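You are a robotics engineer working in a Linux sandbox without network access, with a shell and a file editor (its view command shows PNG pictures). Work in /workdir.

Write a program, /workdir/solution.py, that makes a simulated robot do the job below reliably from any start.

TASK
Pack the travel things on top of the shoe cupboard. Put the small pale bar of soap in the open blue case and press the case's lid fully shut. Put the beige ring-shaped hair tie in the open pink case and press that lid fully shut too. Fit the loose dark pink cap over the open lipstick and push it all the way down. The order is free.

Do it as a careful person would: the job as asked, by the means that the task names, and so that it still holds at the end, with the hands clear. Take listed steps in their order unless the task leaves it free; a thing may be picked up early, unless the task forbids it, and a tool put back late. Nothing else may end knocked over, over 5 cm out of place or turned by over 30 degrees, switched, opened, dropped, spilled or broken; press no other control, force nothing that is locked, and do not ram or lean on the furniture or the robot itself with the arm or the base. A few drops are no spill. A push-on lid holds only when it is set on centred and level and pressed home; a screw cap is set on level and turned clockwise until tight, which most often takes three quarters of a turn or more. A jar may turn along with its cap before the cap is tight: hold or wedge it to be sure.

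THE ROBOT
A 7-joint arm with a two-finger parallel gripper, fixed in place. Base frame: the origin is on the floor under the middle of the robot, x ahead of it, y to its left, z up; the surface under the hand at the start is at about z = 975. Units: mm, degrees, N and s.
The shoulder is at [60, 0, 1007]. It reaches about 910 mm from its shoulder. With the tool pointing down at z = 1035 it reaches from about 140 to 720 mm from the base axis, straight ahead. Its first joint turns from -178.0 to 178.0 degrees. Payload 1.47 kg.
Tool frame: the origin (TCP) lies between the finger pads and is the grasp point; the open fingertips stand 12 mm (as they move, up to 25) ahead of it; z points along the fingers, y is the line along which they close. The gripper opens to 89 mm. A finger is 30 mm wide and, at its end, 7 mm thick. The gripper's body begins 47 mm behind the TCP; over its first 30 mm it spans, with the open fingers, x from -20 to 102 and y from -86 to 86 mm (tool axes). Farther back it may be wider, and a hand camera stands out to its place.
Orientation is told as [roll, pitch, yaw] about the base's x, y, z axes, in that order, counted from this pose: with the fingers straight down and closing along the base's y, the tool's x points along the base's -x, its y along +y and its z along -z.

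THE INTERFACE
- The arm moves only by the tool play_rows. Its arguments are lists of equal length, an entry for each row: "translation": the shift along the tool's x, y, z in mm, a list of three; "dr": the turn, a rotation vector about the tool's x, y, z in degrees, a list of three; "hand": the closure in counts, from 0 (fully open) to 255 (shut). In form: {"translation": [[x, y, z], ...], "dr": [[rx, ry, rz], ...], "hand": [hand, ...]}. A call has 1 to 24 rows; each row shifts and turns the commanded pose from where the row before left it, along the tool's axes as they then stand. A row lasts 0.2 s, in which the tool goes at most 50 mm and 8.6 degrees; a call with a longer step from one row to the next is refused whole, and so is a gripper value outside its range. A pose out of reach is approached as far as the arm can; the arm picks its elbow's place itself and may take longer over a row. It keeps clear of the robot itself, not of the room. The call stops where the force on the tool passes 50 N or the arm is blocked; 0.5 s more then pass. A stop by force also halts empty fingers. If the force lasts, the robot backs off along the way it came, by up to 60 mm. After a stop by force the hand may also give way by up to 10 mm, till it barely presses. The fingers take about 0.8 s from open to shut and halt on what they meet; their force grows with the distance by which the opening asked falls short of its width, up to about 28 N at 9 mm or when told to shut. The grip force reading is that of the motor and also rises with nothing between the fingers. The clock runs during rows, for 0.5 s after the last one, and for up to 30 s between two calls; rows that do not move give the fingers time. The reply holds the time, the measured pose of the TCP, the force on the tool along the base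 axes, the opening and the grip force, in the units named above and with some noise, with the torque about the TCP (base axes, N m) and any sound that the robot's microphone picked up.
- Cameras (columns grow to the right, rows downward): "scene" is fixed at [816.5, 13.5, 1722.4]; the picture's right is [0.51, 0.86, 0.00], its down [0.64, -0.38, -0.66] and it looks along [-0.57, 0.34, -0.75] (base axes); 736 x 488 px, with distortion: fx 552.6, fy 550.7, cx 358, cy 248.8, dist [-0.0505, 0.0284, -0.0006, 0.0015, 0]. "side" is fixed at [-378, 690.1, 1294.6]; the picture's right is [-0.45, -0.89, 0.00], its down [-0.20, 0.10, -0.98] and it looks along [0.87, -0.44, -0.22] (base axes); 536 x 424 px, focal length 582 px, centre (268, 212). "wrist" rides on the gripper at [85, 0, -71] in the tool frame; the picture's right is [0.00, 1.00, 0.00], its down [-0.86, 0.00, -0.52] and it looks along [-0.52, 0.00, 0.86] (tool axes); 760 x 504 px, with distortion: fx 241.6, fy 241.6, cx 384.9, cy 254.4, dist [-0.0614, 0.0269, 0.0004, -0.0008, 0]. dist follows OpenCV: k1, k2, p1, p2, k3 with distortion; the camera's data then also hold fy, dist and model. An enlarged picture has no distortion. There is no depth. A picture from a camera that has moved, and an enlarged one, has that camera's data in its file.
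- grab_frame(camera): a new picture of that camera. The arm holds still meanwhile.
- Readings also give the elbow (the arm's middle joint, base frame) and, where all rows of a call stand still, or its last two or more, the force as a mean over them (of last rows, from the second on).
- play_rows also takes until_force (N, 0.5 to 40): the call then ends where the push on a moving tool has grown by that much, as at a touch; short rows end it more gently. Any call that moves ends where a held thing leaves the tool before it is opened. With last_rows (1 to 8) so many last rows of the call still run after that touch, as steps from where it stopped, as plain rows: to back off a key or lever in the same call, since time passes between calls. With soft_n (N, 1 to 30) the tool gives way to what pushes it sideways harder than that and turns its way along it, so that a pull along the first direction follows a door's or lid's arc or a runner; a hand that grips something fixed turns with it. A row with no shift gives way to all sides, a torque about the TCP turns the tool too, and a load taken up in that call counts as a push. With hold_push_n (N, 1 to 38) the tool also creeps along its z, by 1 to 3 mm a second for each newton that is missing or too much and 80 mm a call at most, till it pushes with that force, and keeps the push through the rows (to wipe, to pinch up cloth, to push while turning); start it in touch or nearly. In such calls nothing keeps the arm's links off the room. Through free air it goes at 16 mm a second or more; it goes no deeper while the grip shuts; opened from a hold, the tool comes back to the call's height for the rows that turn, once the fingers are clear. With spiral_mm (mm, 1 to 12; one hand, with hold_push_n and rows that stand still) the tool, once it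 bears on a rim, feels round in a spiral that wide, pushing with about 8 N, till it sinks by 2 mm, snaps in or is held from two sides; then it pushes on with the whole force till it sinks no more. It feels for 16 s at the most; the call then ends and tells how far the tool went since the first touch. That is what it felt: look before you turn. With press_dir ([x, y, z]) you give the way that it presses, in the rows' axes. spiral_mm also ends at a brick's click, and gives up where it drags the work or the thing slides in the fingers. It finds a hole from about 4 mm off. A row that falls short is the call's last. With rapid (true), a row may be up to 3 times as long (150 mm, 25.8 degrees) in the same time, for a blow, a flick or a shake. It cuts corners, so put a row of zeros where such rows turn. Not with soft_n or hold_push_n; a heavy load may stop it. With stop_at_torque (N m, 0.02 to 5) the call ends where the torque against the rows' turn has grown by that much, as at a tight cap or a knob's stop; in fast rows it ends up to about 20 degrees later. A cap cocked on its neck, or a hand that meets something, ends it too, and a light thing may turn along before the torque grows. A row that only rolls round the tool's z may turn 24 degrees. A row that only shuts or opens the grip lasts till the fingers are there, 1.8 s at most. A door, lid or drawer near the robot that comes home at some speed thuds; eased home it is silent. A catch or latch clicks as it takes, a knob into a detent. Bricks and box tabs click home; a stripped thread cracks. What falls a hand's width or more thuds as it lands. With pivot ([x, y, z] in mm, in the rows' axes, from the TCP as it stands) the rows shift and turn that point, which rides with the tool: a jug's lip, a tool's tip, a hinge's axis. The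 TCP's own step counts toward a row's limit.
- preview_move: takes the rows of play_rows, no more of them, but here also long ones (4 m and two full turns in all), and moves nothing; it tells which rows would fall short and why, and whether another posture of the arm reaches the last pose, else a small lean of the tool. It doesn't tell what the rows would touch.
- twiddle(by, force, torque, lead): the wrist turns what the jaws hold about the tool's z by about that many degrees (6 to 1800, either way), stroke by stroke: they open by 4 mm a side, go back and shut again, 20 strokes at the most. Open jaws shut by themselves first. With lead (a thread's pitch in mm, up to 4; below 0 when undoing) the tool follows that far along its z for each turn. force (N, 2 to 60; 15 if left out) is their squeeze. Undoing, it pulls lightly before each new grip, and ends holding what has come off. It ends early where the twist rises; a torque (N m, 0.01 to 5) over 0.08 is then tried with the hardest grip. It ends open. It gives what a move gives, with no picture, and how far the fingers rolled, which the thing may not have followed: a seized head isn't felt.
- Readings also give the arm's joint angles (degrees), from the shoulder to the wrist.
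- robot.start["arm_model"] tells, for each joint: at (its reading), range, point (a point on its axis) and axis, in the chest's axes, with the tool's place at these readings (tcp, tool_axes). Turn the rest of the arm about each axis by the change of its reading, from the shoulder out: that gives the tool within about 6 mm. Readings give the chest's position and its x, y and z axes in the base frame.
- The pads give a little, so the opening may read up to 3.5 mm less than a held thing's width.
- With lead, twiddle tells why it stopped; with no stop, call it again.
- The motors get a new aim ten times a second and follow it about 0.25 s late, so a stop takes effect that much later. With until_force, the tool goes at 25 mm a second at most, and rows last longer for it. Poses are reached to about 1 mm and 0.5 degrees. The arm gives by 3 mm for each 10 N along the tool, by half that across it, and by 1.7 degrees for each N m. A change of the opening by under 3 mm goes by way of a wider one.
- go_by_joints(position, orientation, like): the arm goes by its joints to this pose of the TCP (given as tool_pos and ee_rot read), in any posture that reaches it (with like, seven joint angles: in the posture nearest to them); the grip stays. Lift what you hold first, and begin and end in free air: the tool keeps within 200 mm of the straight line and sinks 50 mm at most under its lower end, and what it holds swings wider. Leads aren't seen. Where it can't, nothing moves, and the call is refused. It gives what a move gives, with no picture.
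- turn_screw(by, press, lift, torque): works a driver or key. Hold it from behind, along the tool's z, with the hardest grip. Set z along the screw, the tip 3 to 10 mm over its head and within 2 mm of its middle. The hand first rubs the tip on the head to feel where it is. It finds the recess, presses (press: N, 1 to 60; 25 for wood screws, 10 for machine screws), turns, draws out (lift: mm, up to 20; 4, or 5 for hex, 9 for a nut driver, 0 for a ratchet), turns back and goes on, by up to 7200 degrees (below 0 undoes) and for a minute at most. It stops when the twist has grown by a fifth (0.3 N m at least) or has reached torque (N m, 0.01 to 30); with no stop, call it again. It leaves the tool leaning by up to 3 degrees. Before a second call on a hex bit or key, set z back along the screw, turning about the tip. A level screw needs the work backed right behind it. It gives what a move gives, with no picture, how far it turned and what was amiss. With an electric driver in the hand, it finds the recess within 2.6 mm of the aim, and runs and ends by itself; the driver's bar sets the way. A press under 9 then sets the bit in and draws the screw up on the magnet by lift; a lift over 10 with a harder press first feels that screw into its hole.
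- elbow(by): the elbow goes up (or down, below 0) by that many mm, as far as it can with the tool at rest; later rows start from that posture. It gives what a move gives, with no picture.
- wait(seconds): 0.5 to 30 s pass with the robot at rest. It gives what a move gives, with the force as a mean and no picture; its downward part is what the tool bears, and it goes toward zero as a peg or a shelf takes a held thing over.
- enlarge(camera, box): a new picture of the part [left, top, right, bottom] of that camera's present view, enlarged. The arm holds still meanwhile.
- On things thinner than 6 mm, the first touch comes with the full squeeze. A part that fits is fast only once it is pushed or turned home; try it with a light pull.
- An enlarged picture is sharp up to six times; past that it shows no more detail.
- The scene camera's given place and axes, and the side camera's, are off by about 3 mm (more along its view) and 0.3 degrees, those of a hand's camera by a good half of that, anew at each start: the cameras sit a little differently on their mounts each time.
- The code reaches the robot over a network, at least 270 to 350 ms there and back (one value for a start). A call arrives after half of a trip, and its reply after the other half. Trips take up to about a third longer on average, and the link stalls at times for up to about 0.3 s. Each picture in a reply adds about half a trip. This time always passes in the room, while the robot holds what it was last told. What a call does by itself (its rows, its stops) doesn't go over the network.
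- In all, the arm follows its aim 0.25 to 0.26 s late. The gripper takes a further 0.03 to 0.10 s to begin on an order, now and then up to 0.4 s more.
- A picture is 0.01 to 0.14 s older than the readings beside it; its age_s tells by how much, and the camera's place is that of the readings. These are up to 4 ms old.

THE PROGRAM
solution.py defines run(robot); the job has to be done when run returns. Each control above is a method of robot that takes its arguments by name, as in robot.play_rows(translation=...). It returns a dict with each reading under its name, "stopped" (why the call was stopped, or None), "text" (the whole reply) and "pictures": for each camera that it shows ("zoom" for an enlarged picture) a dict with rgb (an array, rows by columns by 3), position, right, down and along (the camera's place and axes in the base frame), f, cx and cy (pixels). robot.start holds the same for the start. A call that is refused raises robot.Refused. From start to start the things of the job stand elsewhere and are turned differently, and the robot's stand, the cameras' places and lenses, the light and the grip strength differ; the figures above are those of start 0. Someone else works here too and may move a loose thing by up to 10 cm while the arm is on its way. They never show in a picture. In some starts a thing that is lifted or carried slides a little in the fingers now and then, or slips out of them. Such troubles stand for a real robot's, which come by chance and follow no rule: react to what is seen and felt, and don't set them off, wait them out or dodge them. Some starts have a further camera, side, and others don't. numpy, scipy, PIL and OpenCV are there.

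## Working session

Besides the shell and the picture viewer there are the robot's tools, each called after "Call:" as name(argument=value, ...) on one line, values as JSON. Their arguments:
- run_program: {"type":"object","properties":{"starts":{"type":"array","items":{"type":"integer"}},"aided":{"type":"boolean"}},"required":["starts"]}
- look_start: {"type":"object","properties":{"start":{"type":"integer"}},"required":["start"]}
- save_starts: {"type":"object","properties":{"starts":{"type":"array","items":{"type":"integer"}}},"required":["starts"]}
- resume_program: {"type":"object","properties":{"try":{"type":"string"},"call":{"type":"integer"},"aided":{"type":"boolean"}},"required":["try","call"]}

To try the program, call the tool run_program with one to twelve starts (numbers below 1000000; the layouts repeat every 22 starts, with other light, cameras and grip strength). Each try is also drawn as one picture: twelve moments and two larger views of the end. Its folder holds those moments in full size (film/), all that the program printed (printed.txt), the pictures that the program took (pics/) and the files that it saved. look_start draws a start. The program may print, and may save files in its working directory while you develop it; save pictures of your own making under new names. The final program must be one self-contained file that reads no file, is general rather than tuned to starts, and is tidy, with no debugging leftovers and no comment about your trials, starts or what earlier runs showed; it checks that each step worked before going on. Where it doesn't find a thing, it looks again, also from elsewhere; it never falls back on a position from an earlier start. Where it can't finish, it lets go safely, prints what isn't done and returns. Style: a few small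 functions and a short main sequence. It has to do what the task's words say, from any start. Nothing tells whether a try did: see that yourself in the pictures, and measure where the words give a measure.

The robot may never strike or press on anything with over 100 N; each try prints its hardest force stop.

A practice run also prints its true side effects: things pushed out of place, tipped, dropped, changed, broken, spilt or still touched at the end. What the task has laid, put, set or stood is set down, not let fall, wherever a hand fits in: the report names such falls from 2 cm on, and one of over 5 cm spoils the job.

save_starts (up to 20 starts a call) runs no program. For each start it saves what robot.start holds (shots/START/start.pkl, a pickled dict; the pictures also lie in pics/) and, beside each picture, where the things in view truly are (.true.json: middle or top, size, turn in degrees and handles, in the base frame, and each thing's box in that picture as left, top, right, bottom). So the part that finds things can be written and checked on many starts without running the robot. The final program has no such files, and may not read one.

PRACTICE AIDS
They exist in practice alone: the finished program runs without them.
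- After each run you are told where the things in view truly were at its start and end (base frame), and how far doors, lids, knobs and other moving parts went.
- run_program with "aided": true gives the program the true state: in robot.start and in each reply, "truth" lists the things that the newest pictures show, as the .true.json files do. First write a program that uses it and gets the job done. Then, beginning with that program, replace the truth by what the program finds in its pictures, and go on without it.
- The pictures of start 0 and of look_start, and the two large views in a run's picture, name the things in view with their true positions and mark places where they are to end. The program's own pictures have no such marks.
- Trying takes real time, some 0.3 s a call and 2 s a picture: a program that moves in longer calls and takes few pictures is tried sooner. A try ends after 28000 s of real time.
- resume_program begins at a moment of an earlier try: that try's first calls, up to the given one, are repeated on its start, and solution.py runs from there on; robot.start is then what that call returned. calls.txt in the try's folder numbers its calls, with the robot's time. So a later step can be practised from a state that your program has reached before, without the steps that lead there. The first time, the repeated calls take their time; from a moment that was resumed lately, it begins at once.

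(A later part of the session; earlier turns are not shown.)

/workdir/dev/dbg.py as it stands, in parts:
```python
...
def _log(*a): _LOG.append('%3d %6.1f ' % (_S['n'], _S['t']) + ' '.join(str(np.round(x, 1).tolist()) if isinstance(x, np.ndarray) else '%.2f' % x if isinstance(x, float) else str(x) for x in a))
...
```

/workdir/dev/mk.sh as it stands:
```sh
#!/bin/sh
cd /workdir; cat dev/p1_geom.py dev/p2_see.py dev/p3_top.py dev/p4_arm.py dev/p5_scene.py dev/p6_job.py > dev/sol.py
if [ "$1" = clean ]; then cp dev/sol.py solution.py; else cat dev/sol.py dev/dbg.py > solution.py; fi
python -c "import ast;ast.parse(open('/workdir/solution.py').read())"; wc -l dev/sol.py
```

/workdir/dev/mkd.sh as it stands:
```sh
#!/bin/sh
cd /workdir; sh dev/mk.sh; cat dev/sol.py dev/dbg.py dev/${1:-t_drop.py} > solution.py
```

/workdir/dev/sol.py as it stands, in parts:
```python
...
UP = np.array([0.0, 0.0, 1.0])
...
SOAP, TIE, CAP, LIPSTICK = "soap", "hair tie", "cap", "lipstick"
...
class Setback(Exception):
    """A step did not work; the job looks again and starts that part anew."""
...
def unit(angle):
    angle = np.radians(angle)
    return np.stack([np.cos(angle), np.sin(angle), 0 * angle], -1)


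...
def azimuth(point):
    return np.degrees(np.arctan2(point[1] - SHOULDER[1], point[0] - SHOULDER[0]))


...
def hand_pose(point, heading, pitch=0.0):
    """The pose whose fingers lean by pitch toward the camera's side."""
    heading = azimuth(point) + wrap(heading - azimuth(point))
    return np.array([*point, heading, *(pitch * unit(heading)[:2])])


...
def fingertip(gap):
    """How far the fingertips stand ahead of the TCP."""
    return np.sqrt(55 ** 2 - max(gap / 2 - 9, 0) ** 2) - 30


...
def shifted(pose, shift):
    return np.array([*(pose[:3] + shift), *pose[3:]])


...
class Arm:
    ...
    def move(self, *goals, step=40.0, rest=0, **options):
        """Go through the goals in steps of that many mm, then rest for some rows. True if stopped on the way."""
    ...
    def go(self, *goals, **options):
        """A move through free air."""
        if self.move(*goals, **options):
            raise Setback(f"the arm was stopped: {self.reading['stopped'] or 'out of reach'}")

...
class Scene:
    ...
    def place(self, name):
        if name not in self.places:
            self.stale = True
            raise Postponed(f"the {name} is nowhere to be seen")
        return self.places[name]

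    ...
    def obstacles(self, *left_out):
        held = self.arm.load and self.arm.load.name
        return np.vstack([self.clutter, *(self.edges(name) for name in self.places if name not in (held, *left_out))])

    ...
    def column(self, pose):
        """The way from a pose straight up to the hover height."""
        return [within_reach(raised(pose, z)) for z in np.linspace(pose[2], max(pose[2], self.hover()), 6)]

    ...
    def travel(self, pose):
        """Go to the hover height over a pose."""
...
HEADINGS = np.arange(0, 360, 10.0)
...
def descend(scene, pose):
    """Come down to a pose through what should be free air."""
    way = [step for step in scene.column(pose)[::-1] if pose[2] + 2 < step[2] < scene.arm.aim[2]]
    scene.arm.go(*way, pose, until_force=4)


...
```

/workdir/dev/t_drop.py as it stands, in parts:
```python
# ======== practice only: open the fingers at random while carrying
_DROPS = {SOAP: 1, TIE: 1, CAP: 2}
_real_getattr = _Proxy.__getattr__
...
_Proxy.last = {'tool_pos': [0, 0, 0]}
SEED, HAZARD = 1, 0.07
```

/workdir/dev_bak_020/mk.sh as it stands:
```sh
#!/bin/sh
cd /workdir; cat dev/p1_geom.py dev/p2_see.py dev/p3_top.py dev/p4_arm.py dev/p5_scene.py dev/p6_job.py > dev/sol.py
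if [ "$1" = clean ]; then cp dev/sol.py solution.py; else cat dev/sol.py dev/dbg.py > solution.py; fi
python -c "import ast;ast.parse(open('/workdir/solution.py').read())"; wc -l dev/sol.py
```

Call:
run_program(starts=[205,208,2,4,8,5], aided=true)

```text
start 205: the program ran to its end; ended at 217 s after 110 calls; force stops 0; side effects: none; picture: runs/022_start205/film.png
truly, at the start (base frame, mm): guest soap middle [383.0, 313.0, 984.0], turned -119.0 degrees; travel soap case top [525.0, 137.0, 978.0], turned -9.0 degrees; travel soap case lid middle [531.0, 177.0, 1047.0], turned to 100.0 degrees (shut 0.0, open 140.0); hair tie middle [422.0, 490.0, 978.0], turned -144.0 degrees; travel soap case top [265.0, 339.0, 978.0], turned 159.0 degrees; travel soap case lid middle [250.0, 301.0, 1047.0], turned to 100.0 degrees (shut 0.0, open 140.0); lipstick middle [571.0, 396.0, 1008.0], turned -61.0 degrees; travel soap case middle [525.0, 137.0, 993.0], turned -9.0 degrees
truly, at the end (base frame, mm): guest soap middle [525.0, 137.0, 988.0], turned 170.0 degrees; travel soap case top [525.0, 137.0, 978.0], turned -9.0 degrees; travel soap case lid middle [525.0, 137.0, 1014.0], turned to -0.0 degrees (shut 0.0, open 140.0); hair tie middle [266.0, 343.0, 982.0], turned 16.0 degrees; travel soap case top [267.0, 342.0, 978.0], turned 159.0 degrees; travel soap case lid middle [267.0, 342.0, 1014.0], turned to -0.0 degrees (shut 0.0, open 140.0); lipstick middle [569.0, 400.0, 1008.0], turned -58.0 degrees; lipstick cap middle [569.0, 400.0, 1026.0], turned 5.0 degrees; travel soap case middle [525.0, 137.0, 993.0], turned -9.0 degrees; travel soap case middle [267.0, 342.0, 993.0], turned 159.0 degrees; leather shoe middle [166.0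, 562.0, 1009.0], turned 45.0 degrees
truly, parts that move: travel soap case lid turns from 0 (shut) to 140 (open) degrees: 100 at the start, -0 to 100 on the way, -0 at the end; travel soap case lid turns from 0 (shut) to 140 (open) degrees: 100 at the start, 100 to 100 on the way, 100 at the end; travel soap case lid turns from 0 (shut) to 140 (open) degrees: -0 at the start, -0 to -0 on the way, -0 at the end; travel soap case lid turns from 0 (shut) to 140 (open) degrees: 10.8 at the start, 10.8 to 10.8 on the way, 10.8 at the end; travel soap case lid turns from 0 (shut) to 140 (open) degrees: -0 at the start, -0 to -0 on the way, -0 at the end

start 208: the program ran to its end; ended at 258 s after 131 calls; force stops 0; side effects: none; picture: runs/022_start208/film.png
truly, at the start (base frame, mm): guest soap middle [597.0, 307.0, 984.0], turned -47.0 degrees; travel soap case top [487.0, 203.0, 978.0], turned 25.0 degrees; travel soap case lid middle [470.0, 240.0, 1047.0], turned to 100.0 degrees (shut 0.0, open 140.0); hair tie middle [435.0, 552.0, 978.0], turned -30.0 degrees; travel soap case top [238.0, 475.0, 978.0], turned -100.0 degrees; travel soap case lid middle [278.0, 467.0, 1047.0], turned to 100.0 degrees (shut 0.0, open 140.0); lipstick middle [584.0, 454.0, 1008.0], turned 116.0 degrees; travel soap case middle [238.0, 475.0, 993.0], turned -100.0 degrees; travel soap case middle [487.0, 203.0, 993.0], turned 25.0 degrees; lipstick cap middle [462.0, 486.0, 996.0], turned -135.0 degrees; leather shoe middle [228.0, 634.0, 1009.0], turned 45.0 degrees
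truly, at the end (base frame, mm): guest soap middle [489.0, 204.0, 988.0], turned -155.0 degrees; travel soap case top [489.0, 204.0, 978.0], turned 25.0 degrees; travel soap case lid middle [489.0, 203.0, 1014.0], turned to -0.0 degrees (shut 0.0, open 140.0); hair tie middle [237.0, 476.0, 982.0], turned -10.0 degrees; travel soap case top [237.0, 475.0, 978.0], turned -100.0 degrees; travel soap case lid middle [237.0, 475.0, 1014.0], turned to -0.0 degrees (shut 0.0, open 140.0); lipstick middle [585.0, 458.0, 1008.0], turned 117.0 degrees; lipstick cap middle [585.0, 458.0, 1026.0], turned -111.0 degrees; travel soap case middle [489.0, 204.0, 993.0], turned 25.0 degrees; travel soap case middle [237.0, 475.0, 993.0], turned -100.0 degrees; leather shoe middle [228.0, 634.0, 1009.0], turned 45.0 degrees
truly, parts that move: travel soap case lid turns from 0 (shut) to 140 (open) degrees: 100 at the start, 10.9 to 100 on the way, 10.9 at the end; travel soap case lid turns from 0 (shut) to 140 (open) degrees: 100 at the start, 100 to 100 on the way, 100 at the end; travel soap case lid turns from 0 (shut) to 140 (open) degrees: -0 at the start, -0 to -0 on the way, -0 at the end; travel soap case lid turns from 0 (shut) to 140 (open) degrees: -0 at the start, -0 to -0 on the way, -0 at the end; travel soap case lid turns from 0 (shut) to 140 (open) degrees: 100 at the start, 100 to 100 on the way, 100 at the end; travel soap case lid turns from 0 (shut) to 140 (open) degrees: 14.3 at the start, 14.3 to 14.3 on the way, 14.3 at the end; travel soap case lid turns from 0 (shut) to 140 (open) degrees: -0 at the start, -0 to -0 on the way, -0 at the end; travel soap case lid turns from 0 (shut) to 140 (open) degrees: -0 at the start, -0 to -0 on the way, -0 at the end
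the hair tie slipped out of the fingers

start 2: the program ran to its end; ended at 223 s after 112 calls; force stops 0; side effects: none; picture: runs/022_start2/film.png
truly, at the start (base frame, mm): guest soap middle [594.0, 184.0, 984.0], turned -154.0 degrees; travel soap case top [489.0, 105.0, 978.0], turned -146.0 degrees; travel soap case lid middle [511.0, 72.0, 1047.0], turned to 100.0 degrees (shut 0.0, open 140.0); hair tie middle [433.0, 300.0, 978.0], turned 121.0 degrees; travel soap case top [251.0, 296.0, 978.0], turned 146.0 degrees; travel soap case lid middle [228.0, 263.0, 1047.0], turned to 100.0 degrees (shut 0.0, open 140.0); lipstick middle [332.0, 315.0, 1008.0], turned 87.0 degrees; travel soap case middle [251.0, 296.0, 993.0], turned 146.0 degrees; leather shoe middle [188.0, 584.0, 1009.0], turned 45.0 degrees; lipstick cap middle [421.0, 436.0, 996.0], turned -135.0 degrees
truly, at the end (base frame, mm): guest soap middle [490.0, 108.0, 988.0], turned -147.0 degrees; travel soap case top [489.0, 107.0, 978.0], turned -146.0 degrees; travel soap case lid middle [489.0, 107.0, 1014.0], turned to -0.0 degrees (shut 0.0, open 140.0); hair tie middle [253.0, 299.0, 982.0], turned 57.0 degrees; travel soap case top [252.0, 299.0, 978.0], turned 146.0 degrees; travel soap case lid middle [253.0, 299.0, 1014.0], turned to -0.0 degrees (shut 0.0, open 140.0); lipstick middle [333.0, 316.0, 1008.0], turned 87.0 degrees; lipstick cap middle [333.0, 316.0, 1026.0], turned 67.0 degrees; travel soap case middle [252.0, 299.0, 993.0], turned 146.0 degrees; travel soap case middle [489.0, 107.0, 993.0], turned -146.0 degrees; leather shoe middle [188.0, 584.0, 1009.0], turned 45.0 degrees
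truly, parts that move: travel soap case lid turns from 0 (shut) to 140 (open) degrees: 100 at the start, 100 to 100 on the way, 100 at the end; travel soap case lid turns from 0 (shut) to 140 (open) degrees: 100 at the start, 100 to 100 on the way, 100 at the end; travel soap case lid turns from 0 (shut) to 140 (open) degrees: 100 at the start, 11.1 to 100 on the way, 11.1 at the end; travel soap case lid turns from 0 (shut) to 140 (open) degrees: -0 at the start, -0 to -0 on the way, -0 at the end; travel soap case lid turns from 0 (shut) to 140 (open) degrees: 11.7 at the start, 11.7 to 11.7 on the way, 11.7 at the end; travel soap case lid turns from 0 (shut) to 140 (open) degrees: -0 at the start, -0 to -0 on the way, -0 at the end

start 4: the program ran to its end; ended at 320 s after 155 calls; force stops 0; side effects: none; picture: runs/022_start4/film.png
truly, at the start (base frame, mm): guest soap middle [680.0, 156.0, 984.0], turned -80.0 degrees; travel soap case top [483.0, 212.0, 978.0], turned 37.0 degrees; travel soap case lid middle [458.0, 244.0, 1047.0], turned to 100.0 degrees (shut 0.0, open 140.0); hair tie middle [526.0, 511.0, 978.0], turned -177.0 degrees; travel soap case top [396.0, 354.0, 978.0], turned 132.0 degrees; travel soap case lid middle [365.0, 327.0, 1047.0], turned to 100.0 degrees (shut 0.0, open 140.0); lipstick middle [468.0, 293.0, 1008.0], turned -91.0 degrees; travel soap case middle [396.0, 354.0, 993.0], turned 132.0 degrees; leather shoe middle [239.0, 623.0, 1009.0], turned 45.0 degrees; lipstick cap middle [473.0, 475.0, 996.0], turned -135.0 degrees; canvas shoe middle [119.0, 743.0, 1009.0], turned 45.0 degrees
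truly, at the end (base frame, mm): guest soap middle [484.0, 213.0, 988.0], turned -143.0 degrees; travel soap case top [484.0, 212.0, 978.0], turned 37.0 degrees; travel soap case lid middle [484.0, 211.0, 1014.0], turned to -0.0 degrees (shut 0.0, open 140.0); hair tie middle [395.0, 355.0, 982.0], turned -169.0 degrees; travel soap case top [397.0, 354.0, 978.0], turned 132.0 degrees; travel soap case lid middle [397.0, 355.0, 1014.0], turned to -0.0 degrees (shut 0.0, open 140.0); lipstick middle [471.0, 290.0, 1008.0], turned -89.0 degrees; lipstick cap middle [471.0, 290.0, 1026.0], turned -136.0 degrees; travel soap case middle [484.0, 212.0, 993.0], turned 37.0 degrees; travel soap case middle [397.0, 354.0, 993.0], turned 132.0 degrees; leather shoe middle [239.0, 623.0, 1009.0], turned 45.0 degrees
truly, parts that move: travel soap case lid turns from 0 (shut) to 140 (open) degrees: 100 at the start, 11.4 to 100 on the way, 11.4 at the end; travel soap case lid turns from 0 (shut) to 140 (open) degrees: 100 at the start, 100 to 100 on the way, 100 at the end; travel soap case lid turns from 0 (shut) to 140 (open) degrees: -0 at the start, -0 to -0 on the way, -0 at the end; travel soap case lid turns from 0 (shut) to 140 (open) degrees: 100 at the start, 14.4 to 100 on the way, 14.4 at the end; travel soap case lid turns from 0 (shut) to 140 (open) degrees: -0 at the start, -0 to -0 on the way, -0 at the end
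the hair tie slipped out of the fingers
the hair tie slipped out of the fingers

start 8: the program ran to its end; ended at 231 s after 115 calls; force stops 0; side effects: none; picture: runs/022_start8/film.png
truly, at the start (base frame, mm): guest soap middle [588.0, 260.0, 984.0], turned -83.0 degrees; travel soap case top [530.0, 127.0, 978.0], turned 2.0 degrees; travel soap case lid middle [529.0, 168.0, 1047.0], turned to 100.0 degrees (shut 0.0, open 140.0); hair tie middle [465.0, 461.0, 978.0], turned -27.0 degrees; travel soap case top [460.0, 293.0, 978.0], turned -124.0 degrees; travel soap case lid middle [493.0, 270.0, 1047.0], turned to 100.0 degrees (shut 0.0, open 140.0); lipstick middle [372.0, 315.0, 1008.0], turned 91.0 degrees; travel soap case middle [530.0, 127.0, 993.0], turned 2.0 degrees; travel soap case middle [460.0, 293.0, 993.0], turned -124.0 degrees; lipstick cap middle [556.0, 321.0, 996.0], turned -135.0 degrees
truly, at the end (base frame, mm): guest soap middle [532.0, 128.0, 988.0], turned -178.0 degrees; travel soap case top [531.0, 128.0, 978.0], turned 2.0 degrees; travel soap case lid middle [531.0, 127.0, 1014.0], turned to -0.0 degrees (shut 0.0, open 140.0); hair tie middle [459.0, 295.0, 982.0], turned 138.0 degrees; travel soap case lid middle [459.0, 295.0, 1014.0], turned to -0.0 degrees (shut 0.0, open 140.0); lipstick middle [374.0, 318.0, 1008.0], turned 91.0 degrees; lipstick cap middle [374.0, 318.0, 1026.0], turned -132.0 degrees; travel soap case middle [459.0, 294.0, 993.0], turned -123.0 degrees; leather shoe middle [322.0, 470.0, 1009.0], turned 45.0 degrees; travel soap case middle [531.0, 128.0, 993.0], turned 2.0 degrees; canvas shoe middle [202.0, 590.0, 1009.0], turned 45.0 degrees
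truly, parts that move: travel soap case lid turns from 0 (shut) to 140 (open) degrees: 100 at the start, 12 to 100 on the way, 12 at the end; travel soap case lid turns from 0 (shut) to 140 (open) degrees: 100 at the start, 100 to 100 on the way, 100 at the end; travel soap case lid turns from 0 (shut) to 140 (open) degrees: -0 at the start, -0 to -0 on the way, -0 at the end; travel soap case lid turns from 0 (shut) to 140 (open) degrees: 13.2 at the start, -0 to 13.2 on the way, -0 at the end

start 5: the program ran to its end; ended at 294 s after 137 calls; force stops 0; side effects: none; picture: runs/022_start5/film.png
truly, at the start (base frame, mm): guest soap middle [532.0, 422.0, 984.0], turned -160.0 degrees; travel soap case top [357.0, 257.0, 978.0], turned -1.0 degrees; travel soap case lid middle [358.0, 297.0, 1047.0], turned to 100.0 degrees (shut 0.0, open 140.0); hair tie middle [394.0, 499.0, 978.0], turned 162.0 degrees; travel soap case top [254.0, 446.0, 978.0], turned 83.0 degrees; travel soap case lid middle [213.0, 451.0, 1047.0], turned to 100.0 degrees (shut 0.0, open 140.0); lipstick middle [548.0, 278.0, 1008.0], turned 150.0 degrees; travel soap case middle [254.0, 446.0, 993.0], turned 83.0 degrees; travel soap case middle [357.0, 257.0, 993.0], turned -1.0 degrees
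truly, at the end (base frame, mm): guest soap middle [357.0, 259.0, 988.0], turned -91.0 degrees; travel soap case top [357.0, 257.0, 978.0], turned -1.0 degrees; travel soap case lid middle [357.0, 257.0, 1014.0], turned to -0.0 degrees (shut 0.0, open 140.0); hair tie middle [256.0, 448.0, 982.0], turned 74.0 degrees; travel soap case top [255.0, 447.0, 978.0], turned 83.0 degrees; travel soap case lid middle [256.0, 447.0, 1014.0], turned to -0.0 degrees (shut 0.0, open 140.0); lipstick middle [545.0, 277.0, 1008.0], turned 152.0 degrees; lipstick cap middle [545.0, 277.0, 1026.0], turned 72.0 degrees; travel soap case middle [357.0, 257.0, 993.0], turned -1.0 degrees; travel soap case middle [255.0, 447.0, 993.0], turned 83.0 degrees
truly, parts that move: travel soap case lid turns from 0 (shut) to 140 (open) degrees: 100 at the start, -0 to 100 on the way, -0 at the end; travel soap case lid turns from 0 (shut) to 140 (open) degrees: 100 at the start, 100 to 100 on the way, 100 at the end; travel soap case lid turns from 0 (shut) to 140 (open) degrees: 11.4 at the start, 11.4 to 11.4 on the way, 11.4 at the end; travel soap case lid turns from 0 (shut) to 140 (open) degrees: -0 at the start, -0 to -0 on the way, -0 at the end
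the soap slipped out of the fingers
```

```bash
cd /workdir; for s in 208 4 5; do echo "--- $s"; grep -E "left the tool|== |SETBACK|TRUTH|SURVEY" runs/022_start$s/log.txt | cut -c1-175 | head -22; done
```

```text
--- 208
 11   16.8 == pick soap
 21   43.7 == put_in blue case
 32   67.7 == check_inside soap blue case
 35   70.3   TRUTH soap [487.0, 204.0, 1029.0, -156.0, 0.0] -> [487.0, 203.0, 988.0, -155.0, 0.0]
 35   70.3 == shut_lid blue case
 44   92.3 == pick hair tie
 55  114.0 == put_in pink case
 56  117.0     . 24  [398.5, 517.1, 1139.8] F [0.2, 0.0, -0.1] g 29.10 0.00 j 53 31 7 48 116  !! heard: thud stopped in row 9: the held thing left the tool; the commanded pose
 57  118.8 SETBACK go the hair tie slipped out of the fingers
 58  120.8 SURVEY
 61  125.9   TRUTH hair tie [435.0, 552.0, 978.0, -30.0, 0.0] -> [424.0, 534.0, 978.0, -84.0, 180.0]
 67  133.3 == pick hair tie
 78  159.3 == put_in pink case
 89  183.7 == check_inside hair tie pink case
 92  186.4   TRUTH hair tie [236.0, 475.0, 1025.0, -11.0, 173.0] -> [237.0, 476.0, 982.0, -10.0, 180.0]
 92  186.4 == shut_lid pink case
101  207.1 == cap_lipstick
101  207.1 == pick cap
111  224.6 == put_cap_on
--- 4
 10   15.5 == pick soap
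 20   42.8 == put_in blue case
 31   66.4 == check_inside soap blue case
 34   69.2   TRUTH soap [485.0, 212.0, 1030.0, -143.0, 0.0] -> [483.0, 213.0, 988.0, -143.0, 0.0]
 34   69.2 == shut_lid blue case
 43   90.7 == pick hair tie
 55  120.2 == put_in pink case
 56  121.7     . 24  [532.3, 511.6, 1032.3] F [0.1, -0.3, 2.6] g 30.20 0.00 j 40 44 19 48 -146  !! stopped in row 3: the held thing left the tool; the commanded pose is now th
 57  123.9 SETBACK go the hair tie slipped out of the fingers
 58  126.4 SURVEY
 61  133.3   TRUTH hair tie [526.0, 511.0, 978.0, -177.0, 0.0] -> [530.0, 506.0, 978.0, -170.0, 0.0]
 67  141.3 == pick hair tie
 79  171.2 == put_in pink case
 80  177.4     . 24  [413.4, 378.4, 1140.2] F [-0.3, -0.1, -0.1] g 34.40 0.50 j 53 10 -7 77 47  !! heard: thud stopped in row 24: the held thing left the tool; the commanded p
 81  180.0 SETBACK go the hair tie slipped out of the fingers
 82  182.2 SURVEY
 85  185.8   TRUTH hair tie [530.0, 506.0, 978.0, -170.0, 0.0] -> [475.0, 391.0, 978.0, -172.0, 0.0]
 91  193.7 == pick hair tie
102  218.8 == put_in pink case
113  241.6 == check_inside hair tie pink case
116  244.6   TRUTH hair tie [395.0, 353.0, 1024.0, -170.0, 5.0] -> [394.0, 354.0, 982.0, -169.0, 0.0]
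116  244.6 == shut_lid pink case
--- 5
 11   16.7 == pick soap
 22   47.0 == put_in blue case
 23   50.5     . 24  [472.8, 363.9, 1139.6] F [-0.5, 0.2, 0.3] g 18.80 0.20 j 41 18 1 65 -151  !! stopped in row 10: the held thing left the tool; the commanded pose is now th
 24   52.5 SETBACK go the soap slipped out of the fingers
 25   54.6 SURVEY
 34   68.4 == pick soap
 45   98.2 == put_in blue case
 58  130.2 == check_inside soap blue case
 61  132.9   TRUTH soap [357.0, 259.0, 1024.0, -91.0, 2.0] -> [357.0, 258.0, 988.0, -91.0, 0.0]
 61  132.9 == shut_lid blue case
 70  153.4 == pick hair tie
 82  180.7 == put_in pink case
 93  205.2 == check_inside hair tie pink case
 96  207.9   TRUTH hair tie [255.0, 448.0, 1024.0, 74.0, 5.0] -> [254.0, 448.0, 982.0, 74.0, 0.0]
 96  207.9 == shut_lid pink case
105  229.9 == cap_lipstick
105  229.9 == pick cap
116  252.7 == put_cap_on
```

```bash
cd /workdir; cp dev/sol.py dev/good_022.py; sed -i 's/_DROPS = {SOAP: 1, TIE: 1, CAP: 2}/_DROPS = {CAP: 1}/; s/SEED, HAZARD = 1, 0.07/SEED, HAZARD = 2, 0.12/' dev/t_drop.py; sh dev/mkd.sh
```

```text
1104 dev/sol.py
```

Call:
run_program(starts=[3,5,9,11,12,13,14,15], aided=true)

```text
start 3: the program ran to its end; ended at 1228 s after 555 calls; force stops 0; side effects: bench lipstick/cap tipped; picture: runs/023_start3/film.png
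truly, at the start (base frame, mm): guest soap middle [503.0, 448.0, 984.0], turned 72.0 degrees; travel soap case top [526.0, 175.0, 978.0], turned -142.0 degrees; travel soap case lid middle [551.0, 143.0, 1047.0], turned to 100.0 degrees (shut 0.0, open 140.0); hair tie middle [276.0, 429.0, 978.0], turned -53.0 degrees; travel soap case top [440.0, 343.0, 978.0], turned 90.0 degrees; travel soap case lid middle [400.0, 343.0, 1047.0], turned to 100.0 degrees (shut 0.0, open 140.0); lipstick middle [310.0, 354.0, 1008.0], turned -118.0 degrees; travel soap case middle [440.0, 343.0, 993.0], turned 90.0 degrees
truly, at the end (base frame, mm): guest soap middle [513.0, 455.0, 984.0], turned 73.0 degrees; travel soap case top [526.0, 175.0, 978.0], turned -142.0 degrees; travel soap case lid middle [551.0, 143.0, 1047.0], turned to 100.0 degrees (shut 0.0, open 140.0); hair tie middle [443.0, 343.0, 982.0], turned -103.0 degrees; travel soap case top [442.0, 343.0, 978.0], turned 90.0 degrees; travel soap case lid middle [442.0, 343.0, 1014.0], turned to -0.0 degrees (shut 0.0, open 140.0); lipstick middle [309.0, 354.0, 1008.0], turned -119.0 degrees; travel soap case middle [526.0, 175.0, 993.0], turned -142.0 degrees; travel soap case middle [442.0, 343.0, 993.0], turned 90.0 degrees; lipstick cap middle [483.0, 483.0, 993.0], turned -115.0 degrees
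truly, parts that move: travel soap case lid turns from 0 (shut) to 140 (open) degrees: 100 at the start, 100 to 100 on the way, 100 at the end; travel soap case lid turns from 0 (shut) to 140 (open) degrees: 100 at the start, 100 to 100 on the way, 100 at the end; travel soap case lid turns from 0 (shut) to 140 (open) degrees: 11 at the start, 11 to 11 on the way, 11 at the end; travel soap case lid turns from 0 (shut) to 140 (open) degrees: -0 at the start, -0 to -0 on the way, -0 at the end
there is no room for the hand at the soap
the cap met the tip of the lipstick
there is no room for the hand at the cap
the fingers met something above the soap
the fingers met something above the soap
the fingers met something above the soap
the fingers met something above the soap
the fingers met something above the soap
the fingers met something above the cap
the fingers met something above the cap
the fingers met something above the cap
the fingers met something above the cap
the fingers met something above the cap
the fingers met something above the soap
the fingers met something above the soap
the fingers met something above the soap
the fingers met something above the soap
the fingers met something above the soap
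the fingers met something above the cap
the fingers met something above the cap
the fingers met something above the cap
the fingers met something above the cap
the fingers met something above the cap
not done: the soap in the shut blue case
not done: the cap on the lipstick

start 5: the program ran to its end; ended at 360 s after 175 calls; force stops 0; side effects: none; picture: runs/023_start5/film.png
truly, at the start (base frame, mm): guest soap middle [532.0, 422.0, 984.0], turned -160.0 degrees; travel soap case top [357.0, 257.0, 978.0], turned -1.0 degrees; travel soap case lid middle [358.0, 297.0, 1047.0], turned to 100.0 degrees (shut 0.0, open 140.0); hair tie middle [394.0, 499.0, 978.0], turned 162.0 degrees; travel soap case top [254.0, 446.0, 978.0], turned 83.0 degrees; travel soap case lid middle [213.0, 451.0, 1047.0], turned to 100.0 degrees (shut 0.0, open 140.0); lipstick middle [548.0, 278.0, 1008.0], turned 150.0 degrees; travel soap case middle [254.0, 446.0, 993.0], turned 83.0 degrees; travel soap case middle [357.0, 257.0, 993.0], turned -1.0 degrees
truly, at the end (base frame, mm): guest soap middle [358.0, 260.0, 988.0], turned -90.0 degrees; travel soap case top [357.0, 257.0, 978.0], turned -1.0 degrees; travel soap case lid middle [357.0, 257.0, 1014.0], turned to -0.0 degrees (shut 0.0, open 140.0); hair tie middle [255.0, 449.0, 982.0], turned 69.0 degrees; travel soap case top [255.0, 447.0, 978.0], turned 83.0 degrees; travel soap case lid middle [255.0, 447.0, 1014.0], turned to -0.0 degrees (shut 0.0, open 140.0); lipstick middle [549.0, 279.0, 1008.0], turned 150.0 degrees; lipstick cap middle [549.0, 279.0, 1026.0], turned 139.0 degrees; travel soap case middle [357.0, 257.0, 993.0], turned -1.0 degrees; travel soap case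 middle [255.0, 447.0, 993.0], turned 83.0 degrees
truly, parts that move: travel soap case lid turns from 0 (shut) to 140 (open) degrees: 100 at the start, -0 to 100 on the way, -0 at the end; travel soap case lid turns from 0 (shut) to 140 (open) degrees: 100 at the start, 100 to 100 on the way, 100 at the end; travel soap case lid turns from 0 (shut) to 140 (open) degrees: 100 at the start, 100 to 100 on the way, 100 at the end; travel soap case lid turns from 0 (shut) to 140 (open) degrees: 12 at the start, 12 to 12 on the way, 12 at the end; travel soap case lid turns from 0 (shut) to 140 (open) degrees: -0 at the start, -0 to -0 on the way, -0 at the end
the cap slipped out of the fingers

start 9: the program ran to its end; ended at 240 s after 121 calls; force stops 0; side effects: none; picture: runs/023_start9/film.png
truly, at the start (base frame, mm): guest soap middle [358.0, 237.0, 984.0], turned -120.0 degrees; travel soap case top [456.0, 175.0, 978.0], turned 120.0 degrees; travel soap case lid middle [421.0, 155.0, 1047.0], turned to 100.0 degrees (shut 0.0, open 140.0); hair tie middle [390.0, 525.0, 978.0], turned -142.0 degrees; travel soap case top [244.0, 398.0, 978.0], turned 11.0 degrees; travel soap case lid middle [236.0, 438.0, 1047.0], turned to 100.0 degrees (shut 0.0, open 140.0); lipstick middle [397.0, 392.0, 1008.0], turned 142.0 degrees; travel soap case middle [244.0, 398.0, 993.0], turned 11.0 degrees; lipstick cap middle [409.0, 468.0, 996.0], turned -135.0 degrees; travel soap case middle [456.0, 175.0, 993.0], turned 120.0 degrees; leather shoe middle [175.0, 617.0, 1009.0], turned 45.0 degrees
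truly, at the end (base frame, mm): guest soap middle [457.0, 175.0, 988.0], turned 118.0 degrees; travel soap case top [457.0, 175.0, 978.0], turned 120.0 degrees; travel soap case lid middle [457.0, 175.0, 1014.0], turned to -0.0 degrees (shut 0.0, open 140.0); hair tie middle [244.0, 399.0, 982.0], turned -140.0 degrees; travel soap case top [244.0, 398.0, 978.0], turned 11.0 degrees; travel soap case lid middle [245.0, 398.0, 1014.0], turned to -0.0 degrees (shut 0.0, open 140.0); lipstick middle [397.0, 392.0, 1008.0], turned 142.0 degrees; lipstick cap middle [397.0, 392.0, 1026.0], turned -135.0 degrees; travel soap case middle [244.0, 398.0, 993.0], turned 11.0 degrees; travel soap case middle [457.0, 175.0, 993.0], turned 120.0 degrees; leather shoe middle [175.0, 617.0, 1009.0], turned 45.0 degrees
truly, parts that move: travel soap case lid turns from 0 (shut) to 140 (open) degrees: 100 at the start, -0 to 100 on the way, -0 at the end; travel soap case lid turns from 0 (shut) to 140 (open) degrees: 100 at the start, -0 to 100 on the way, -0 at the end; travel soap case lid turns from 0 (shut) to 140 (open) degrees: 100 at the start, 100 to 100 on the way, 100 at the end; travel soap case lid turns from 0 (shut) to 140 (open) degrees: 12.5 at the start, 12.5 to 12.5 on the way, 12.5 at the end
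the cap slipped out of the fingers

start 11: the program ran to its end; ended at 258 s after 134 calls; force stops 0; side effects: none; picture: runs/023_start11/film.png
truly, at the start (base frame, mm): guest soap middle [345.0, 236.0, 984.0], turned -120.0 degrees; travel soap case top [460.0, 156.0, 978.0], turned 35.0 degrees; travel soap case lid middle [437.0, 190.0, 1047.0], turned to 100.0 degrees (shut 0.0, open 140.0); hair tie middle [361.0, 550.0, 978.0], turned 172.0 degrees; travel soap case top [240.0, 385.0, 978.0], turned -57.0 degrees; travel soap case lid middle [275.0, 407.0, 1047.0], turned to 100.0 degrees (shut 0.0, open 140.0); lipstick middle [369.0, 365.0, 1008.0], turned 10.0 degrees; travel soap case middle [460.0, 156.0, 993.0], turned 35.0 degrees; travel soap case middle [240.0, 385.0, 993.0], turned -57.0 degrees; lipstick cap middle [366.0, 451.0, 996.0], turned -135.0 degrees
truly, at the end (base frame, mm): guest soap middle [460.0, 157.0, 988.0], turned 35.0 degrees; travel soap case top [461.0, 156.0, 978.0], turned 35.0 degrees; travel soap case lid middle [461.0, 156.0, 1014.0], turned to -0.0 degrees (shut 0.0, open 140.0); hair tie middle [238.0, 384.0, 982.0], turned 76.0 degrees; travel soap case top [239.0, 384.0, 978.0], turned -57.0 degrees; travel soap case lid middle [239.0, 384.0, 1014.0], turned to -0.0 degrees (shut 0.0, open 140.0); lipstick middle [370.0, 364.0, 1008.0], turned 10.0 degrees; lipstick cap middle [370.0, 364.0, 1026.0], turned -138.0 degrees; travel soap case middle [239.0, 384.0, 993.0], turned -57.0 degrees; travel soap case middle [461.0, 156.0, 993.0], turned 35.0 degrees; leather shoe middle [133.0, 600.0, 1009.0], turned 45.0 degrees
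truly, parts that move: travel soap case lid turns from 0 (shut) to 140 (open) degrees: 100 at the start, -0 to 100 on the way, -0 at the end; travel soap case lid turns from 0 (shut) to 140 (open) degrees: 100 at the start, 100 to 100 on the way, 100 at the end; travel soap case lid turns from 0 (shut) to 140 (open) degrees: 10.6 at the start, 10.6 to 10.6 on the way, 10.6 at the end; travel soap case lid turns from 0 (shut) to 140 (open) degrees: -0 at the start, -0 to -0 on the way, -0 at the end
the cap slipped out of the fingers

start 12: the program ran to its end; ended at 214 s after 114 calls; force stops 0; side effects: none; picture: runs/023_start12/film.png
truly, at the start (base frame, mm): guest soap middle [711.0, 284.0, 984.0], turned 96.0 degrees; travel soap case top [535.0, 192.0, 978.0], turned -171.0 degrees; travel soap case lid middle [541.0, 152.0, 1047.0], turned to 100.0 degrees (shut 0.0, open 140.0); hair tie middle [428.0, 508.0, 978.0], turned -2.0 degrees; travel soap case top [389.0, 320.0, 978.0], turned -10.0 degrees; travel soap case lid middle [396.0, 360.0, 1047.0], turned to 100.0 degrees (shut 0.0, open 140.0); lipstick middle [493.0, 437.0, 1008.0], turned 43.0 degrees; travel soap case middle [389.0, 320.0, 993.0], turned -10.0 degrees; travel soap case middle [535.0, 192.0, 993.0], turned -171.0 degrees
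truly, at the end (base frame, mm): guest soap middle [537.0, 190.0, 988.0], turned 9.0 degrees; travel soap case top [535.0, 193.0, 978.0], turned -171.0 degrees; travel soap case lid middle [535.0, 193.0, 1014.0], turned to -0.0 degrees (shut 0.0, open 140.0); hair tie middle [387.0, 318.0, 982.0], turned -101.0 degrees; travel soap case top [389.0, 319.0, 978.0], turned -11.0 degrees; travel soap case lid middle [389.0, 318.0, 1014.0], turned to -0.0 degrees (shut 0.0, open 140.0); lipstick middle [494.0, 437.0, 1008.0], turned 43.0 degrees; lipstick cap middle [494.0, 437.0, 1026.0], turned -132.0 degrees; travel soap case middle [389.0, 319.0, 993.0], turned -11.0 degrees; leather shoe middle [320.0, 543.0, 1009.0], turned 45.0 degrees; travel soap case middle [535.0, 193.0, 993.0], turned -171.0 degrees; canvas shoe middle [200.0, 663.0, 1009.0], turned 45.0 degrees
truly, parts that move: travel soap case lid turns from 0 (shut) to 140 (open) degrees: 100 at the start, -0 to 100 on the way, -0 at the end; travel soap case lid turns from 0 (shut) to 140 (open) degrees: 100 at the start, 100 to 100 on the way, 100 at the end; travel soap case lid turns from 0 (shut) to 140 (open) degrees: 13.1 at the start, -0 to 13.1 on the way, -0 at the end

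start 13: the program ran to its end; ended at 335 s after 161 calls; force stops 0; side effects: none; picture: runs/023_start13/film.png
truly, at the start (base frame, mm): guest soap middle [618.0, 340.0, 984.0], turned 93.0 degrees; travel soap case lid middle [508.0, 198.0, 1047.0], turned to 100.0 degrees (shut 0.0, open 140.0); hair tie middle [497.0, 448.0, 978.0], turned -165.0 degrees; travel soap case top [401.0, 309.0, 978.0], turned -153.0 degrees; travel soap case lid middle [419.0, 273.0, 1047.0], turned to 100.0 degrees (shut 0.0, open 140.0); lipstick middle [361.0, 460.0, 1008.0], turned 63.0 degrees; travel soap case middle [401.0, 309.0, 993.0], turned -153.0 degrees; leather shoe middle [177.0, 615.0, 1009.0], turned 45.0 degrees; lipstick cap middle [410.0, 467.0, 996.0], turned -135.0 degrees
truly, at the end (base frame, mm): guest soap middle [509.0, 238.0, 988.0], turned 90.0 degrees; travel soap case top [508.0, 239.0, 978.0], turned -180.0 degrees; travel soap case lid middle [508.0, 240.0, 1014.0], turned to -0.0 degrees (shut 0.0, open 140.0); hair tie middle [400.0, 312.0, 982.0], turned 115.0 degrees; travel soap case top [401.0, 311.0, 978.0], turned -153.0 degrees; travel soap case lid middle [401.0, 311.0, 1014.0], turned to -0.0 degrees (shut 0.0, open 140.0); lipstick middle [362.0, 461.0, 1008.0], turned 63.0 degrees; lipstick cap middle [362.0, 461.0, 1026.0], turned 72.0 degrees; travel soap case middle [401.0, 311.0, 993.0], turned -153.0 degrees; leather shoe middle [177.0, 615.0, 1009.0], turned 45.0 degrees; travel soap case middle [508.0, 239.0, 993.0], turned -180.0 degrees; canvas shoe middle [56.0, 736.0, 1009.0], turned 45.0 degrees
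truly, parts that move: travel soap case lid turns from 0 (shut) to 140 (open) degrees: 100 at the start, -0 to 100 on the way, -0 at the end; travel soap case lid turns from 0 (shut) to 140 (open) degrees: 100 at the start, 100 to 100 on the way, 100 at the end; travel soap case lid turns from 0 (shut) to 140 (open) degrees: 11.4 at the start, -0 to 11.4 on the way, -0 at the end
the cap slipped out of the fingers

start 14: the program ran to its end; ended at 377 s after 188 calls; force stops 0; side effects: none; picture: runs/023_start14/film.png
truly, at the start (base frame, mm): guest soap middle [644.0, 240.0, 984.0], turned -82.0 degrees; travel soap case top [442.0, 253.0, 978.0], turned 6.0 degrees; travel soap case lid middle [438.0, 293.0, 1047.0], turned to 100.0 degrees (shut 0.0, open 140.0); hair tie middle [406.0, 510.0, 978.0], turned -29.0 degrees; travel soap case top [293.0, 353.0, 978.0], turned -57.0 degrees; travel soap case lid middle [328.0, 375.0, 1047.0], turned to 100.0 degrees (shut 0.0, open 140.0); lipstick middle [465.0, 357.0, 1008.0], turned 107.0 degrees; travel soap case middle [442.0, 253.0, 993.0], turned 6.0 degrees; travel soap case middle [293.0, 353.0, 993.0], turned -57.0 degrees
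truly, at the end (base frame, mm): guest soap middle [443.0, 254.0, 988.0], turned -174.0 degrees; travel soap case top [442.0, 253.0, 978.0], turned 6.0 degrees; travel soap case lid middle [442.0, 252.0, 1014.0], turned to -0.0 degrees (shut 0.0, open 140.0); hair tie middle [296.0, 355.0, 982.0], turned 94.0 degrees; travel soap case top [294.0, 354.0, 978.0], turned -57.0 degrees; travel soap case lid middle [293.0, 354.0, 1014.0], turned to -0.0 degrees (shut 0.0, open 140.0); lipstick middle [462.0, 361.0, 1008.0], turned 108.0 degrees; lipstick cap middle [462.0, 361.0, 1026.0], turned -54.0 degrees; travel soap case middle [442.0, 253.0, 993.0], turned 6.0 degrees; travel soap case middle [294.0, 354.0, 993.0], turned -57.0 degrees; leather shoe middle [232.0, 560.0, 1009.0], turned 45.0 degrees
truly, parts that move: travel soap case lid turns from 0 (shut) to 140 (open) degrees: 100 at the start, 10.9 to 100 on the way, 10.9 at the end; travel soap case lid turns from 0 (shut) to 140 (open) degrees: 100 at the start, 100 to 100 on the way, 100 at the end; travel soap case lid turns from 0 (shut) to 140 (open) degrees: -0 at the start, -0 to -0 on the way, -0 at the end; travel soap case lid turns from 0 (shut) to 140 (open) degrees: 100 at the start, -0 to 100 on the way, -0 at the end; travel soap case lid turns from 0 (shut) to 140 (open) degrees: 13.2 at the start, 13.2 to 13.2 on the way, 13.2 at the end
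the cap met the tip of the lipstick

start 15: the program ran to its end; ended at 216 s after 109 calls; force stops 0; side effects: none; picture: runs/023_start15/film.png
truly, at the start (base frame, mm): guest soap middle [602.0, 324.0, 984.0], turned 2.0 degrees; travel soap case top [463.0, 262.0, 978.0], turned -128.0 degrees; travel soap case lid middle [495.0, 237.0, 1047.0], turned to 100.0 degrees (shut 0.0, open 140.0); hair tie middle [550.0, 437.0, 978.0], turned -5.0 degrees; travel soap case top [368.0, 339.0, 978.0], turned -177.0 degrees; travel soap case lid middle [370.0, 299.0, 1047.0], turned to 100.0 degrees (shut 0.0, open 140.0); lipstick middle [279.0, 455.0, 1008.0], turned -178.0 degrees; travel soap case middle [368.0, 339.0, 993.0], turned -177.0 degrees; travel soap case middle [463.0, 262.0, 993.0], turned -128.0 degrees; lipstick cap middle [428.0, 442.0, 996.0], turned -135.0 degrees; leather shoe middle [194.0, 591.0, 1009.0], turned 45.0 degrees
truly, at the end (base frame, mm): guest soap middle [465.0, 262.0, 988.0], turned 41.0 degrees; travel soap case top [463.0, 263.0, 978.0], turned -128.0 degrees; travel soap case lid middle [463.0, 263.0, 1014.0], turned to -0.0 degrees (shut 0.0, open 140.0); hair tie middle [368.0, 342.0, 982.0], turned -51.0 degrees; travel soap case top [367.0, 340.0, 978.0], turned -177.0 degrees; travel soap case lid middle [367.0, 341.0, 1014.0], turned to -0.0 degrees (shut 0.0, open 140.0); lipstick middle [279.0, 457.0, 1008.0], turned -178.0 degrees; lipstick cap middle [279.0, 457.0, 1026.0], turned -138.0 degrees; travel soap case middle [367.0, 340.0, 993.0], turned -177.0 degrees; leather shoe middle [194.0, 591.0, 1009.0], turned 45.0 degrees; travel soap case middle [463.0, 263.0, 993.0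], turned -128.0 degrees; canvas shoe middle [74.0, 711.0, 1009.0], turned 45.0 degrees
truly, parts that move: travel soap case lid turns from 0 (shut) to 140 (open) degrees: 100 at the start, 12.3 to 100 on the way, 12.3 at the end; travel soap case lid turns from 0 (shut) to 140 (open) degrees: 100 at the start, 100 to 100 on the way, 100 at the end; travel soap case lid turns from 0 (shut) to 140 (open) degrees: -0 at the start, -0 to -0 on the way, -0 at the end; travel soap case lid turns from 0 (shut) to 140 (open) degrees: 100 at the start, 100 to 100 on the way, 100 at the end; travel soap case lid turns from 0 (shut) to 140 (open) degrees: 11.3 at the start, -0 to 11.3 on the way, -0 at the end; travel soap case lid turns from 0 (shut) to 140 (open) degrees: -0 at the start, -0 to -0 on the way, -0 at the end
```

```bash
cd /workdir; grep -E "TESTDROP|== |SETBACK|TRUTH|SURVEY|plan |lowered|fit cap|fit soap" runs/023_start3/log.txt | cut -c1-140 | sed -n '1,8p;20,62p'; ls runs/023_start3/v*.pk | sed -n '18,36p' | xargs -n1 basename | tr '\n' ' '
```

```text
 11   17.3   fit cap 3 0.55 [463.9, 479.1, 975.0, -185.2, 0.0] err 1.4 0 (old)
 11   17.3   fit cap 3 0.29 [469.4, 487.1, 975.0, -124.6, 90.0] err 8.4 0 (old)
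 11   17.3   fit soap 3 0.72 [502.8, 448.5, 975.0, -108.8, 0.0] err 0.5 -1
 11   17.3 == pick soap
 11   17.3 SETBACK approach there is no room for the hand at the soap
 11   17.3 == pick hair tie
 18   37.3 plan hair tie [275.8, 427.6, 999.2, 50.0, 0.0, 0.0] rel -13.22 0 45
 20   42.7   lowered -3.17
 52  106.8 plan cap [463.1, 479.7, 1018.1, -20.0, 4.7, -1.7] rel -69.96 5 21
 54  111.6   lowered -0.13
 55  113.9 == put_cap_on
 62  124.6 plan lipstick [307.8, 354.8, 1048.1, -13.7, 4.9, -1.2] rel -68.75
 70  133.2 TESTDROP cap row 5 of 17
 72  137.8 SETBACK put_cap_on the cap met the tip of the lipstick
 72  137.8 == set_down [463.8, 479.9, 1018.0, -20.3, 4.9, -1.6]
 75  149.4   lowered 12.30
 78  155.6 SURVEY
 81  159.8   TRUTH cap [311.0, 352.0, 1075.0, -128.0, 1.0] -> [480.0, 479.0, 995.0, -131.0, 58.0]
 87  167.5   fit cap 3 0.31 [309.5, 352.2, 975.0, -45.4, 0.0] err 212.5 0
 87  167.5   fit cap 3 0.42 [477.8, 480.1, 975.0, -193.3, 90.0] err 2.5 0
 87  167.5   fit soap 3 0.69 [503.0, 448.3, 975.0, -107.1, 0.0] err 0.3 1
 87  167.5 == cap_lipstick
 87  167.5 == find_mouth
 91  176.0   fit cap 1 0.53 [487.4, 476.8, 975.0, 163.5, 90.0] err 7.7 0
 91  176.0 == pick cap
 91  176.0 SETBACK approach there is no room for the hand at the cap
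 91  176.0 == pick soap
 95  195.3   fit soap 1 0.81 [503.7, 448.6, 975.0, -108.7, 0.0] err 1.0 -1
 99  211.0   fit soap 1 0.86 [503.2, 448.1, 975.0, -108.0, 0.0] err 0.3 -0
 99  211.0 plan soap [503.2, 446.9, 1005.9, -108.7, 1.6, 4.7] rel -153.96 -5 32
100  213.7   lowered 23.75
100  213.7 SETBACK pick the fingers met something above the soap
101  216.0 SURVEY
110  230.4   fit cap 3 0.41 [476.5, 480.6, 975.0, -10.6, 90.0] err 3.8 0
110  230.4   fit cap 3 0.31 [309.4, 352.6, 975.0, 106.2, 0.0] err 212.4 0
110  230.4   fit soap 3 0.69 [503.4, 448.3, 975.0, 71.4, 0.0] err 0.9 -1
110  230.4 == pick soap
114  247.3   fit soap 1 0.81 [504.1, 448.8, 975.0, 72.1, 0.0] err 0.2 0
118  260.1   fit soap 1 0.83 [503.9, 448.5, 975.0, 71.9, 0.0] err 0.5 -0
118  260.1 plan soap [503.5, 447.1, 1005.9, -107.9, 1.5, 4.8] rel -153.09 -5 32
119  262.8   lowered 23.15
119  262.8 SETBACK pick the fingers met something above the soap
120  265.1 SURVEY
130  280.7   fit cap 3 0.41 [477.9, 479.7, 975.0, 167.9, 90.0] err 2.2 0
130  280.7   fit cap 3 0.31 [309.7, 351.5, 975.0, 328.5, 0.0] err 212.7 0
130  280.7   fit soap 3 0.68 [504.0, 448.6, 975.0, 72.3, 0.0] err 1.1 0
130  280.7 == pick soap
134  295.9   fit soap 1 0.81 [504.5, 449.1, 975.0, 72.8, 0.0] err 0.5 1
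138  307.8   fit soap 1 0.84 [504.1, 448.7, 975.0, 72.0, 0.0] err 1.0 0
138  307.8 plan soap [503.9, 447.4, 1005.9, -107.2, 1.5, 4.8] rel -152.42 -5 32
139  310.5   lowered 23.15
v081.pk v084.pk v087.pk v090.pk v091.pk v095.pk v099.pk v104.pk v107.pk v110.pk v114.pk v118.pk v123.pk v126.pk v130.pk v134.pk v138.pk v144.pk v148.pk 
```

```bash
cd /workdir; awk '$1>=68 && $1<=78' runs/023_start3/log.txt | cut -c1-330; python dev/vw.py 2 600 runs/023_start3/v091.pk runs/023_start3/v099.pk; grep -E "TESTDROP" -A4 runs/023_start14/log.txt | cut -c1-300
```

```text
 69  130.5   slide [0.5, 0.0, 0.8] err [-0.9, -0.4, 0.8] tilt 1.00
 69  130.5   fit lipstick 1 0.62 [309.0, 353.3, 975.0, -193.7, 0.0] err 1.2 0
 69  130.5   fit sleeve 1 0.39 [309.2, 353.3, 975.0, -193.7, 0.0] err 1.1 0
 69  130.5   offset [-1.2, -0.5, 2.0]
 70  133.2     . 1 {'until_force': 4} [308.5, 353.6, 1094.3] F [-0.2, 0.3, 0.0] g 20.50 25.90 j 40 -11 15 108 69 
 70  133.2 TESTDROP cap row 5 of 17
 71  136.1     . 17 {'until_force': 2} [308.8, 353.7, 1075.2] F [-0.4, -0.2, 0.5] g 20.50 26.20 j 40 -11 15 111 69  !! stopped in row 10: the force on the tool changed by as much as was asked; the commanded pose now lies on the row's line, as far along as the tool got
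 72  137.8     . 4  [308.8, 353.7, 1075.2] F [-1.2, 0.3, 0.9] g 20.50 25.90 j 40 -11 15 111 69 
 72  137.8 SETBACK put_cap_on the cap met the tip of the lipstick
 72  137.8 == set_down [463.8, 479.9, 1018.0, -20.3, 4.9, -1.6]
 73  141.8     . 12  [463.2, 480.6, 1141.8] F [1.1, -0.5, -0.7] g 20.50 26.20 j 46 32 13 46 74 
 74  147.7     . 5 {'until_force': 4} [463.8, 479.9, 1038.9] F [0.5, -0.1, -0.1] g 20.50 25.80 j 44 32 13 63 76 
 75  149.4     . 1 {'until_force': 3} [463.3, 479.8, 1030.3] F [0.4, -0.2, 0.4] g 20.50 25.90 j 44 31 13 65 76  !! stopped in row 1: the force on the tool changed by as much as was asked; the commanded pose now lies on the row's line, as far along as the tool got
 75  149.4   lowered 12.30
 76  151.4     . 5  [463.3, 479.8, 1030.3] F [-0.2, 0.3, -0.2] g 28.20 0.10 j 44 31 13 65 76 
 77  154.3     . 10  [462.8, 479.9, 1139.5] F [-0.1, -0.4, -0.1] g 28.20 0.10 j 46 31 12 48 74 
 78  155.6     . 2  [413.6, 430.4, 1140.1] F [-0.2, 0.3, -0.8] g 28.20 0.10 j 41 20 14 62 74 
 78  155.6 SURVEY
100  202.4 TESTDROP cap row 4 of 17
101  205.1     . 17 {'until_force': 2} [463.7, 357.1, 1078.0] F [-0.1, 0.4, 1.4] g 20.00 28.10 j 28 13 16 83 -159  !! stopped in row 9: the force on the tool changed by as much as was asked; the commanded pose now lies on the row's line, as far along as the tool got
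102  206.8     . 4  [463.7, 357.2, 1078.0] F [-0.9, -0.2, 0.2] g 20.00 28.00 j 28 13 16 83 -159 
102  206.8 SETBACK put_cap_on the cap met the tip of the lipstick
102  206.8 == set_down [465.4, 411.0, 1018.1, 210.1, 0.2, -0.3]
```

View /workdir/dev/t1.png

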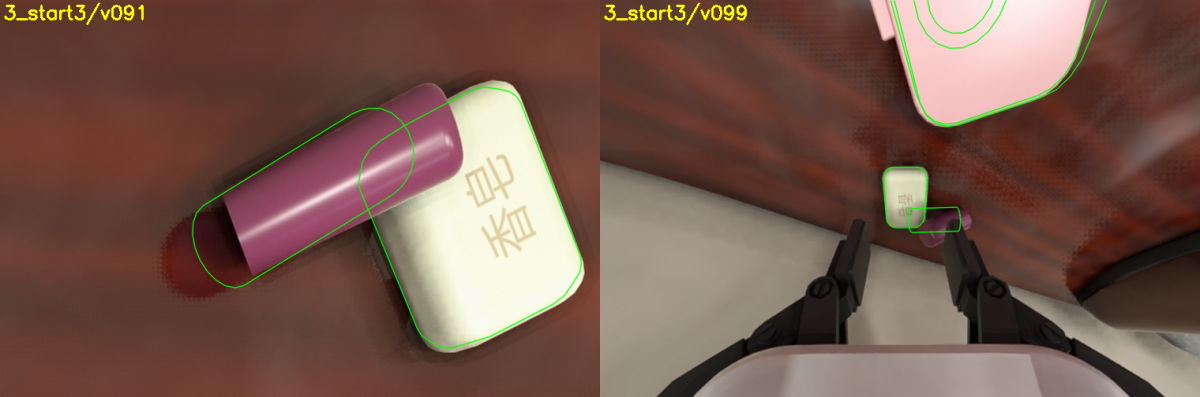

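```bash
cd /workdir; cat > dev/t_knock.py <<'EOF'

# ======== practice only: knock the lipstick over once
_cl = cap_lipstick
def cap_lipstick(scene):
    if not _S.get('knocked'):
        _S['knocked'] = 1; arm = scene.arm; p = scene.place(LIPSTICK)[:3]; pts = scene.obstacles(LIPSTICK)
        best = max(HEADINGS, key=lambda h: min(np.linalg.norm((pts - p - k * unit(h))[:, :2], axis=1).min() for k in (-45, 40, 70)) - 100 * (unit(h) @ scene.top.out < -0.3))
        arm.opening = 0
        start = hand_pose(p - 28 * unit(best) + (38 + fingertip(0)) * UP, azimuth(p))
        scene.travel(start); descend(scene, start); arm.move(shifted(start, 45 * unit(best)), step=8); arm.go(*scene.column(arm.aim))
        _log('TESTKNOCK'); raise Setback('test knock')
    _cl(scene)
EOF
sh dev/mkd.sh t_knock.py
```

```text
1104 dev/sol.py
```

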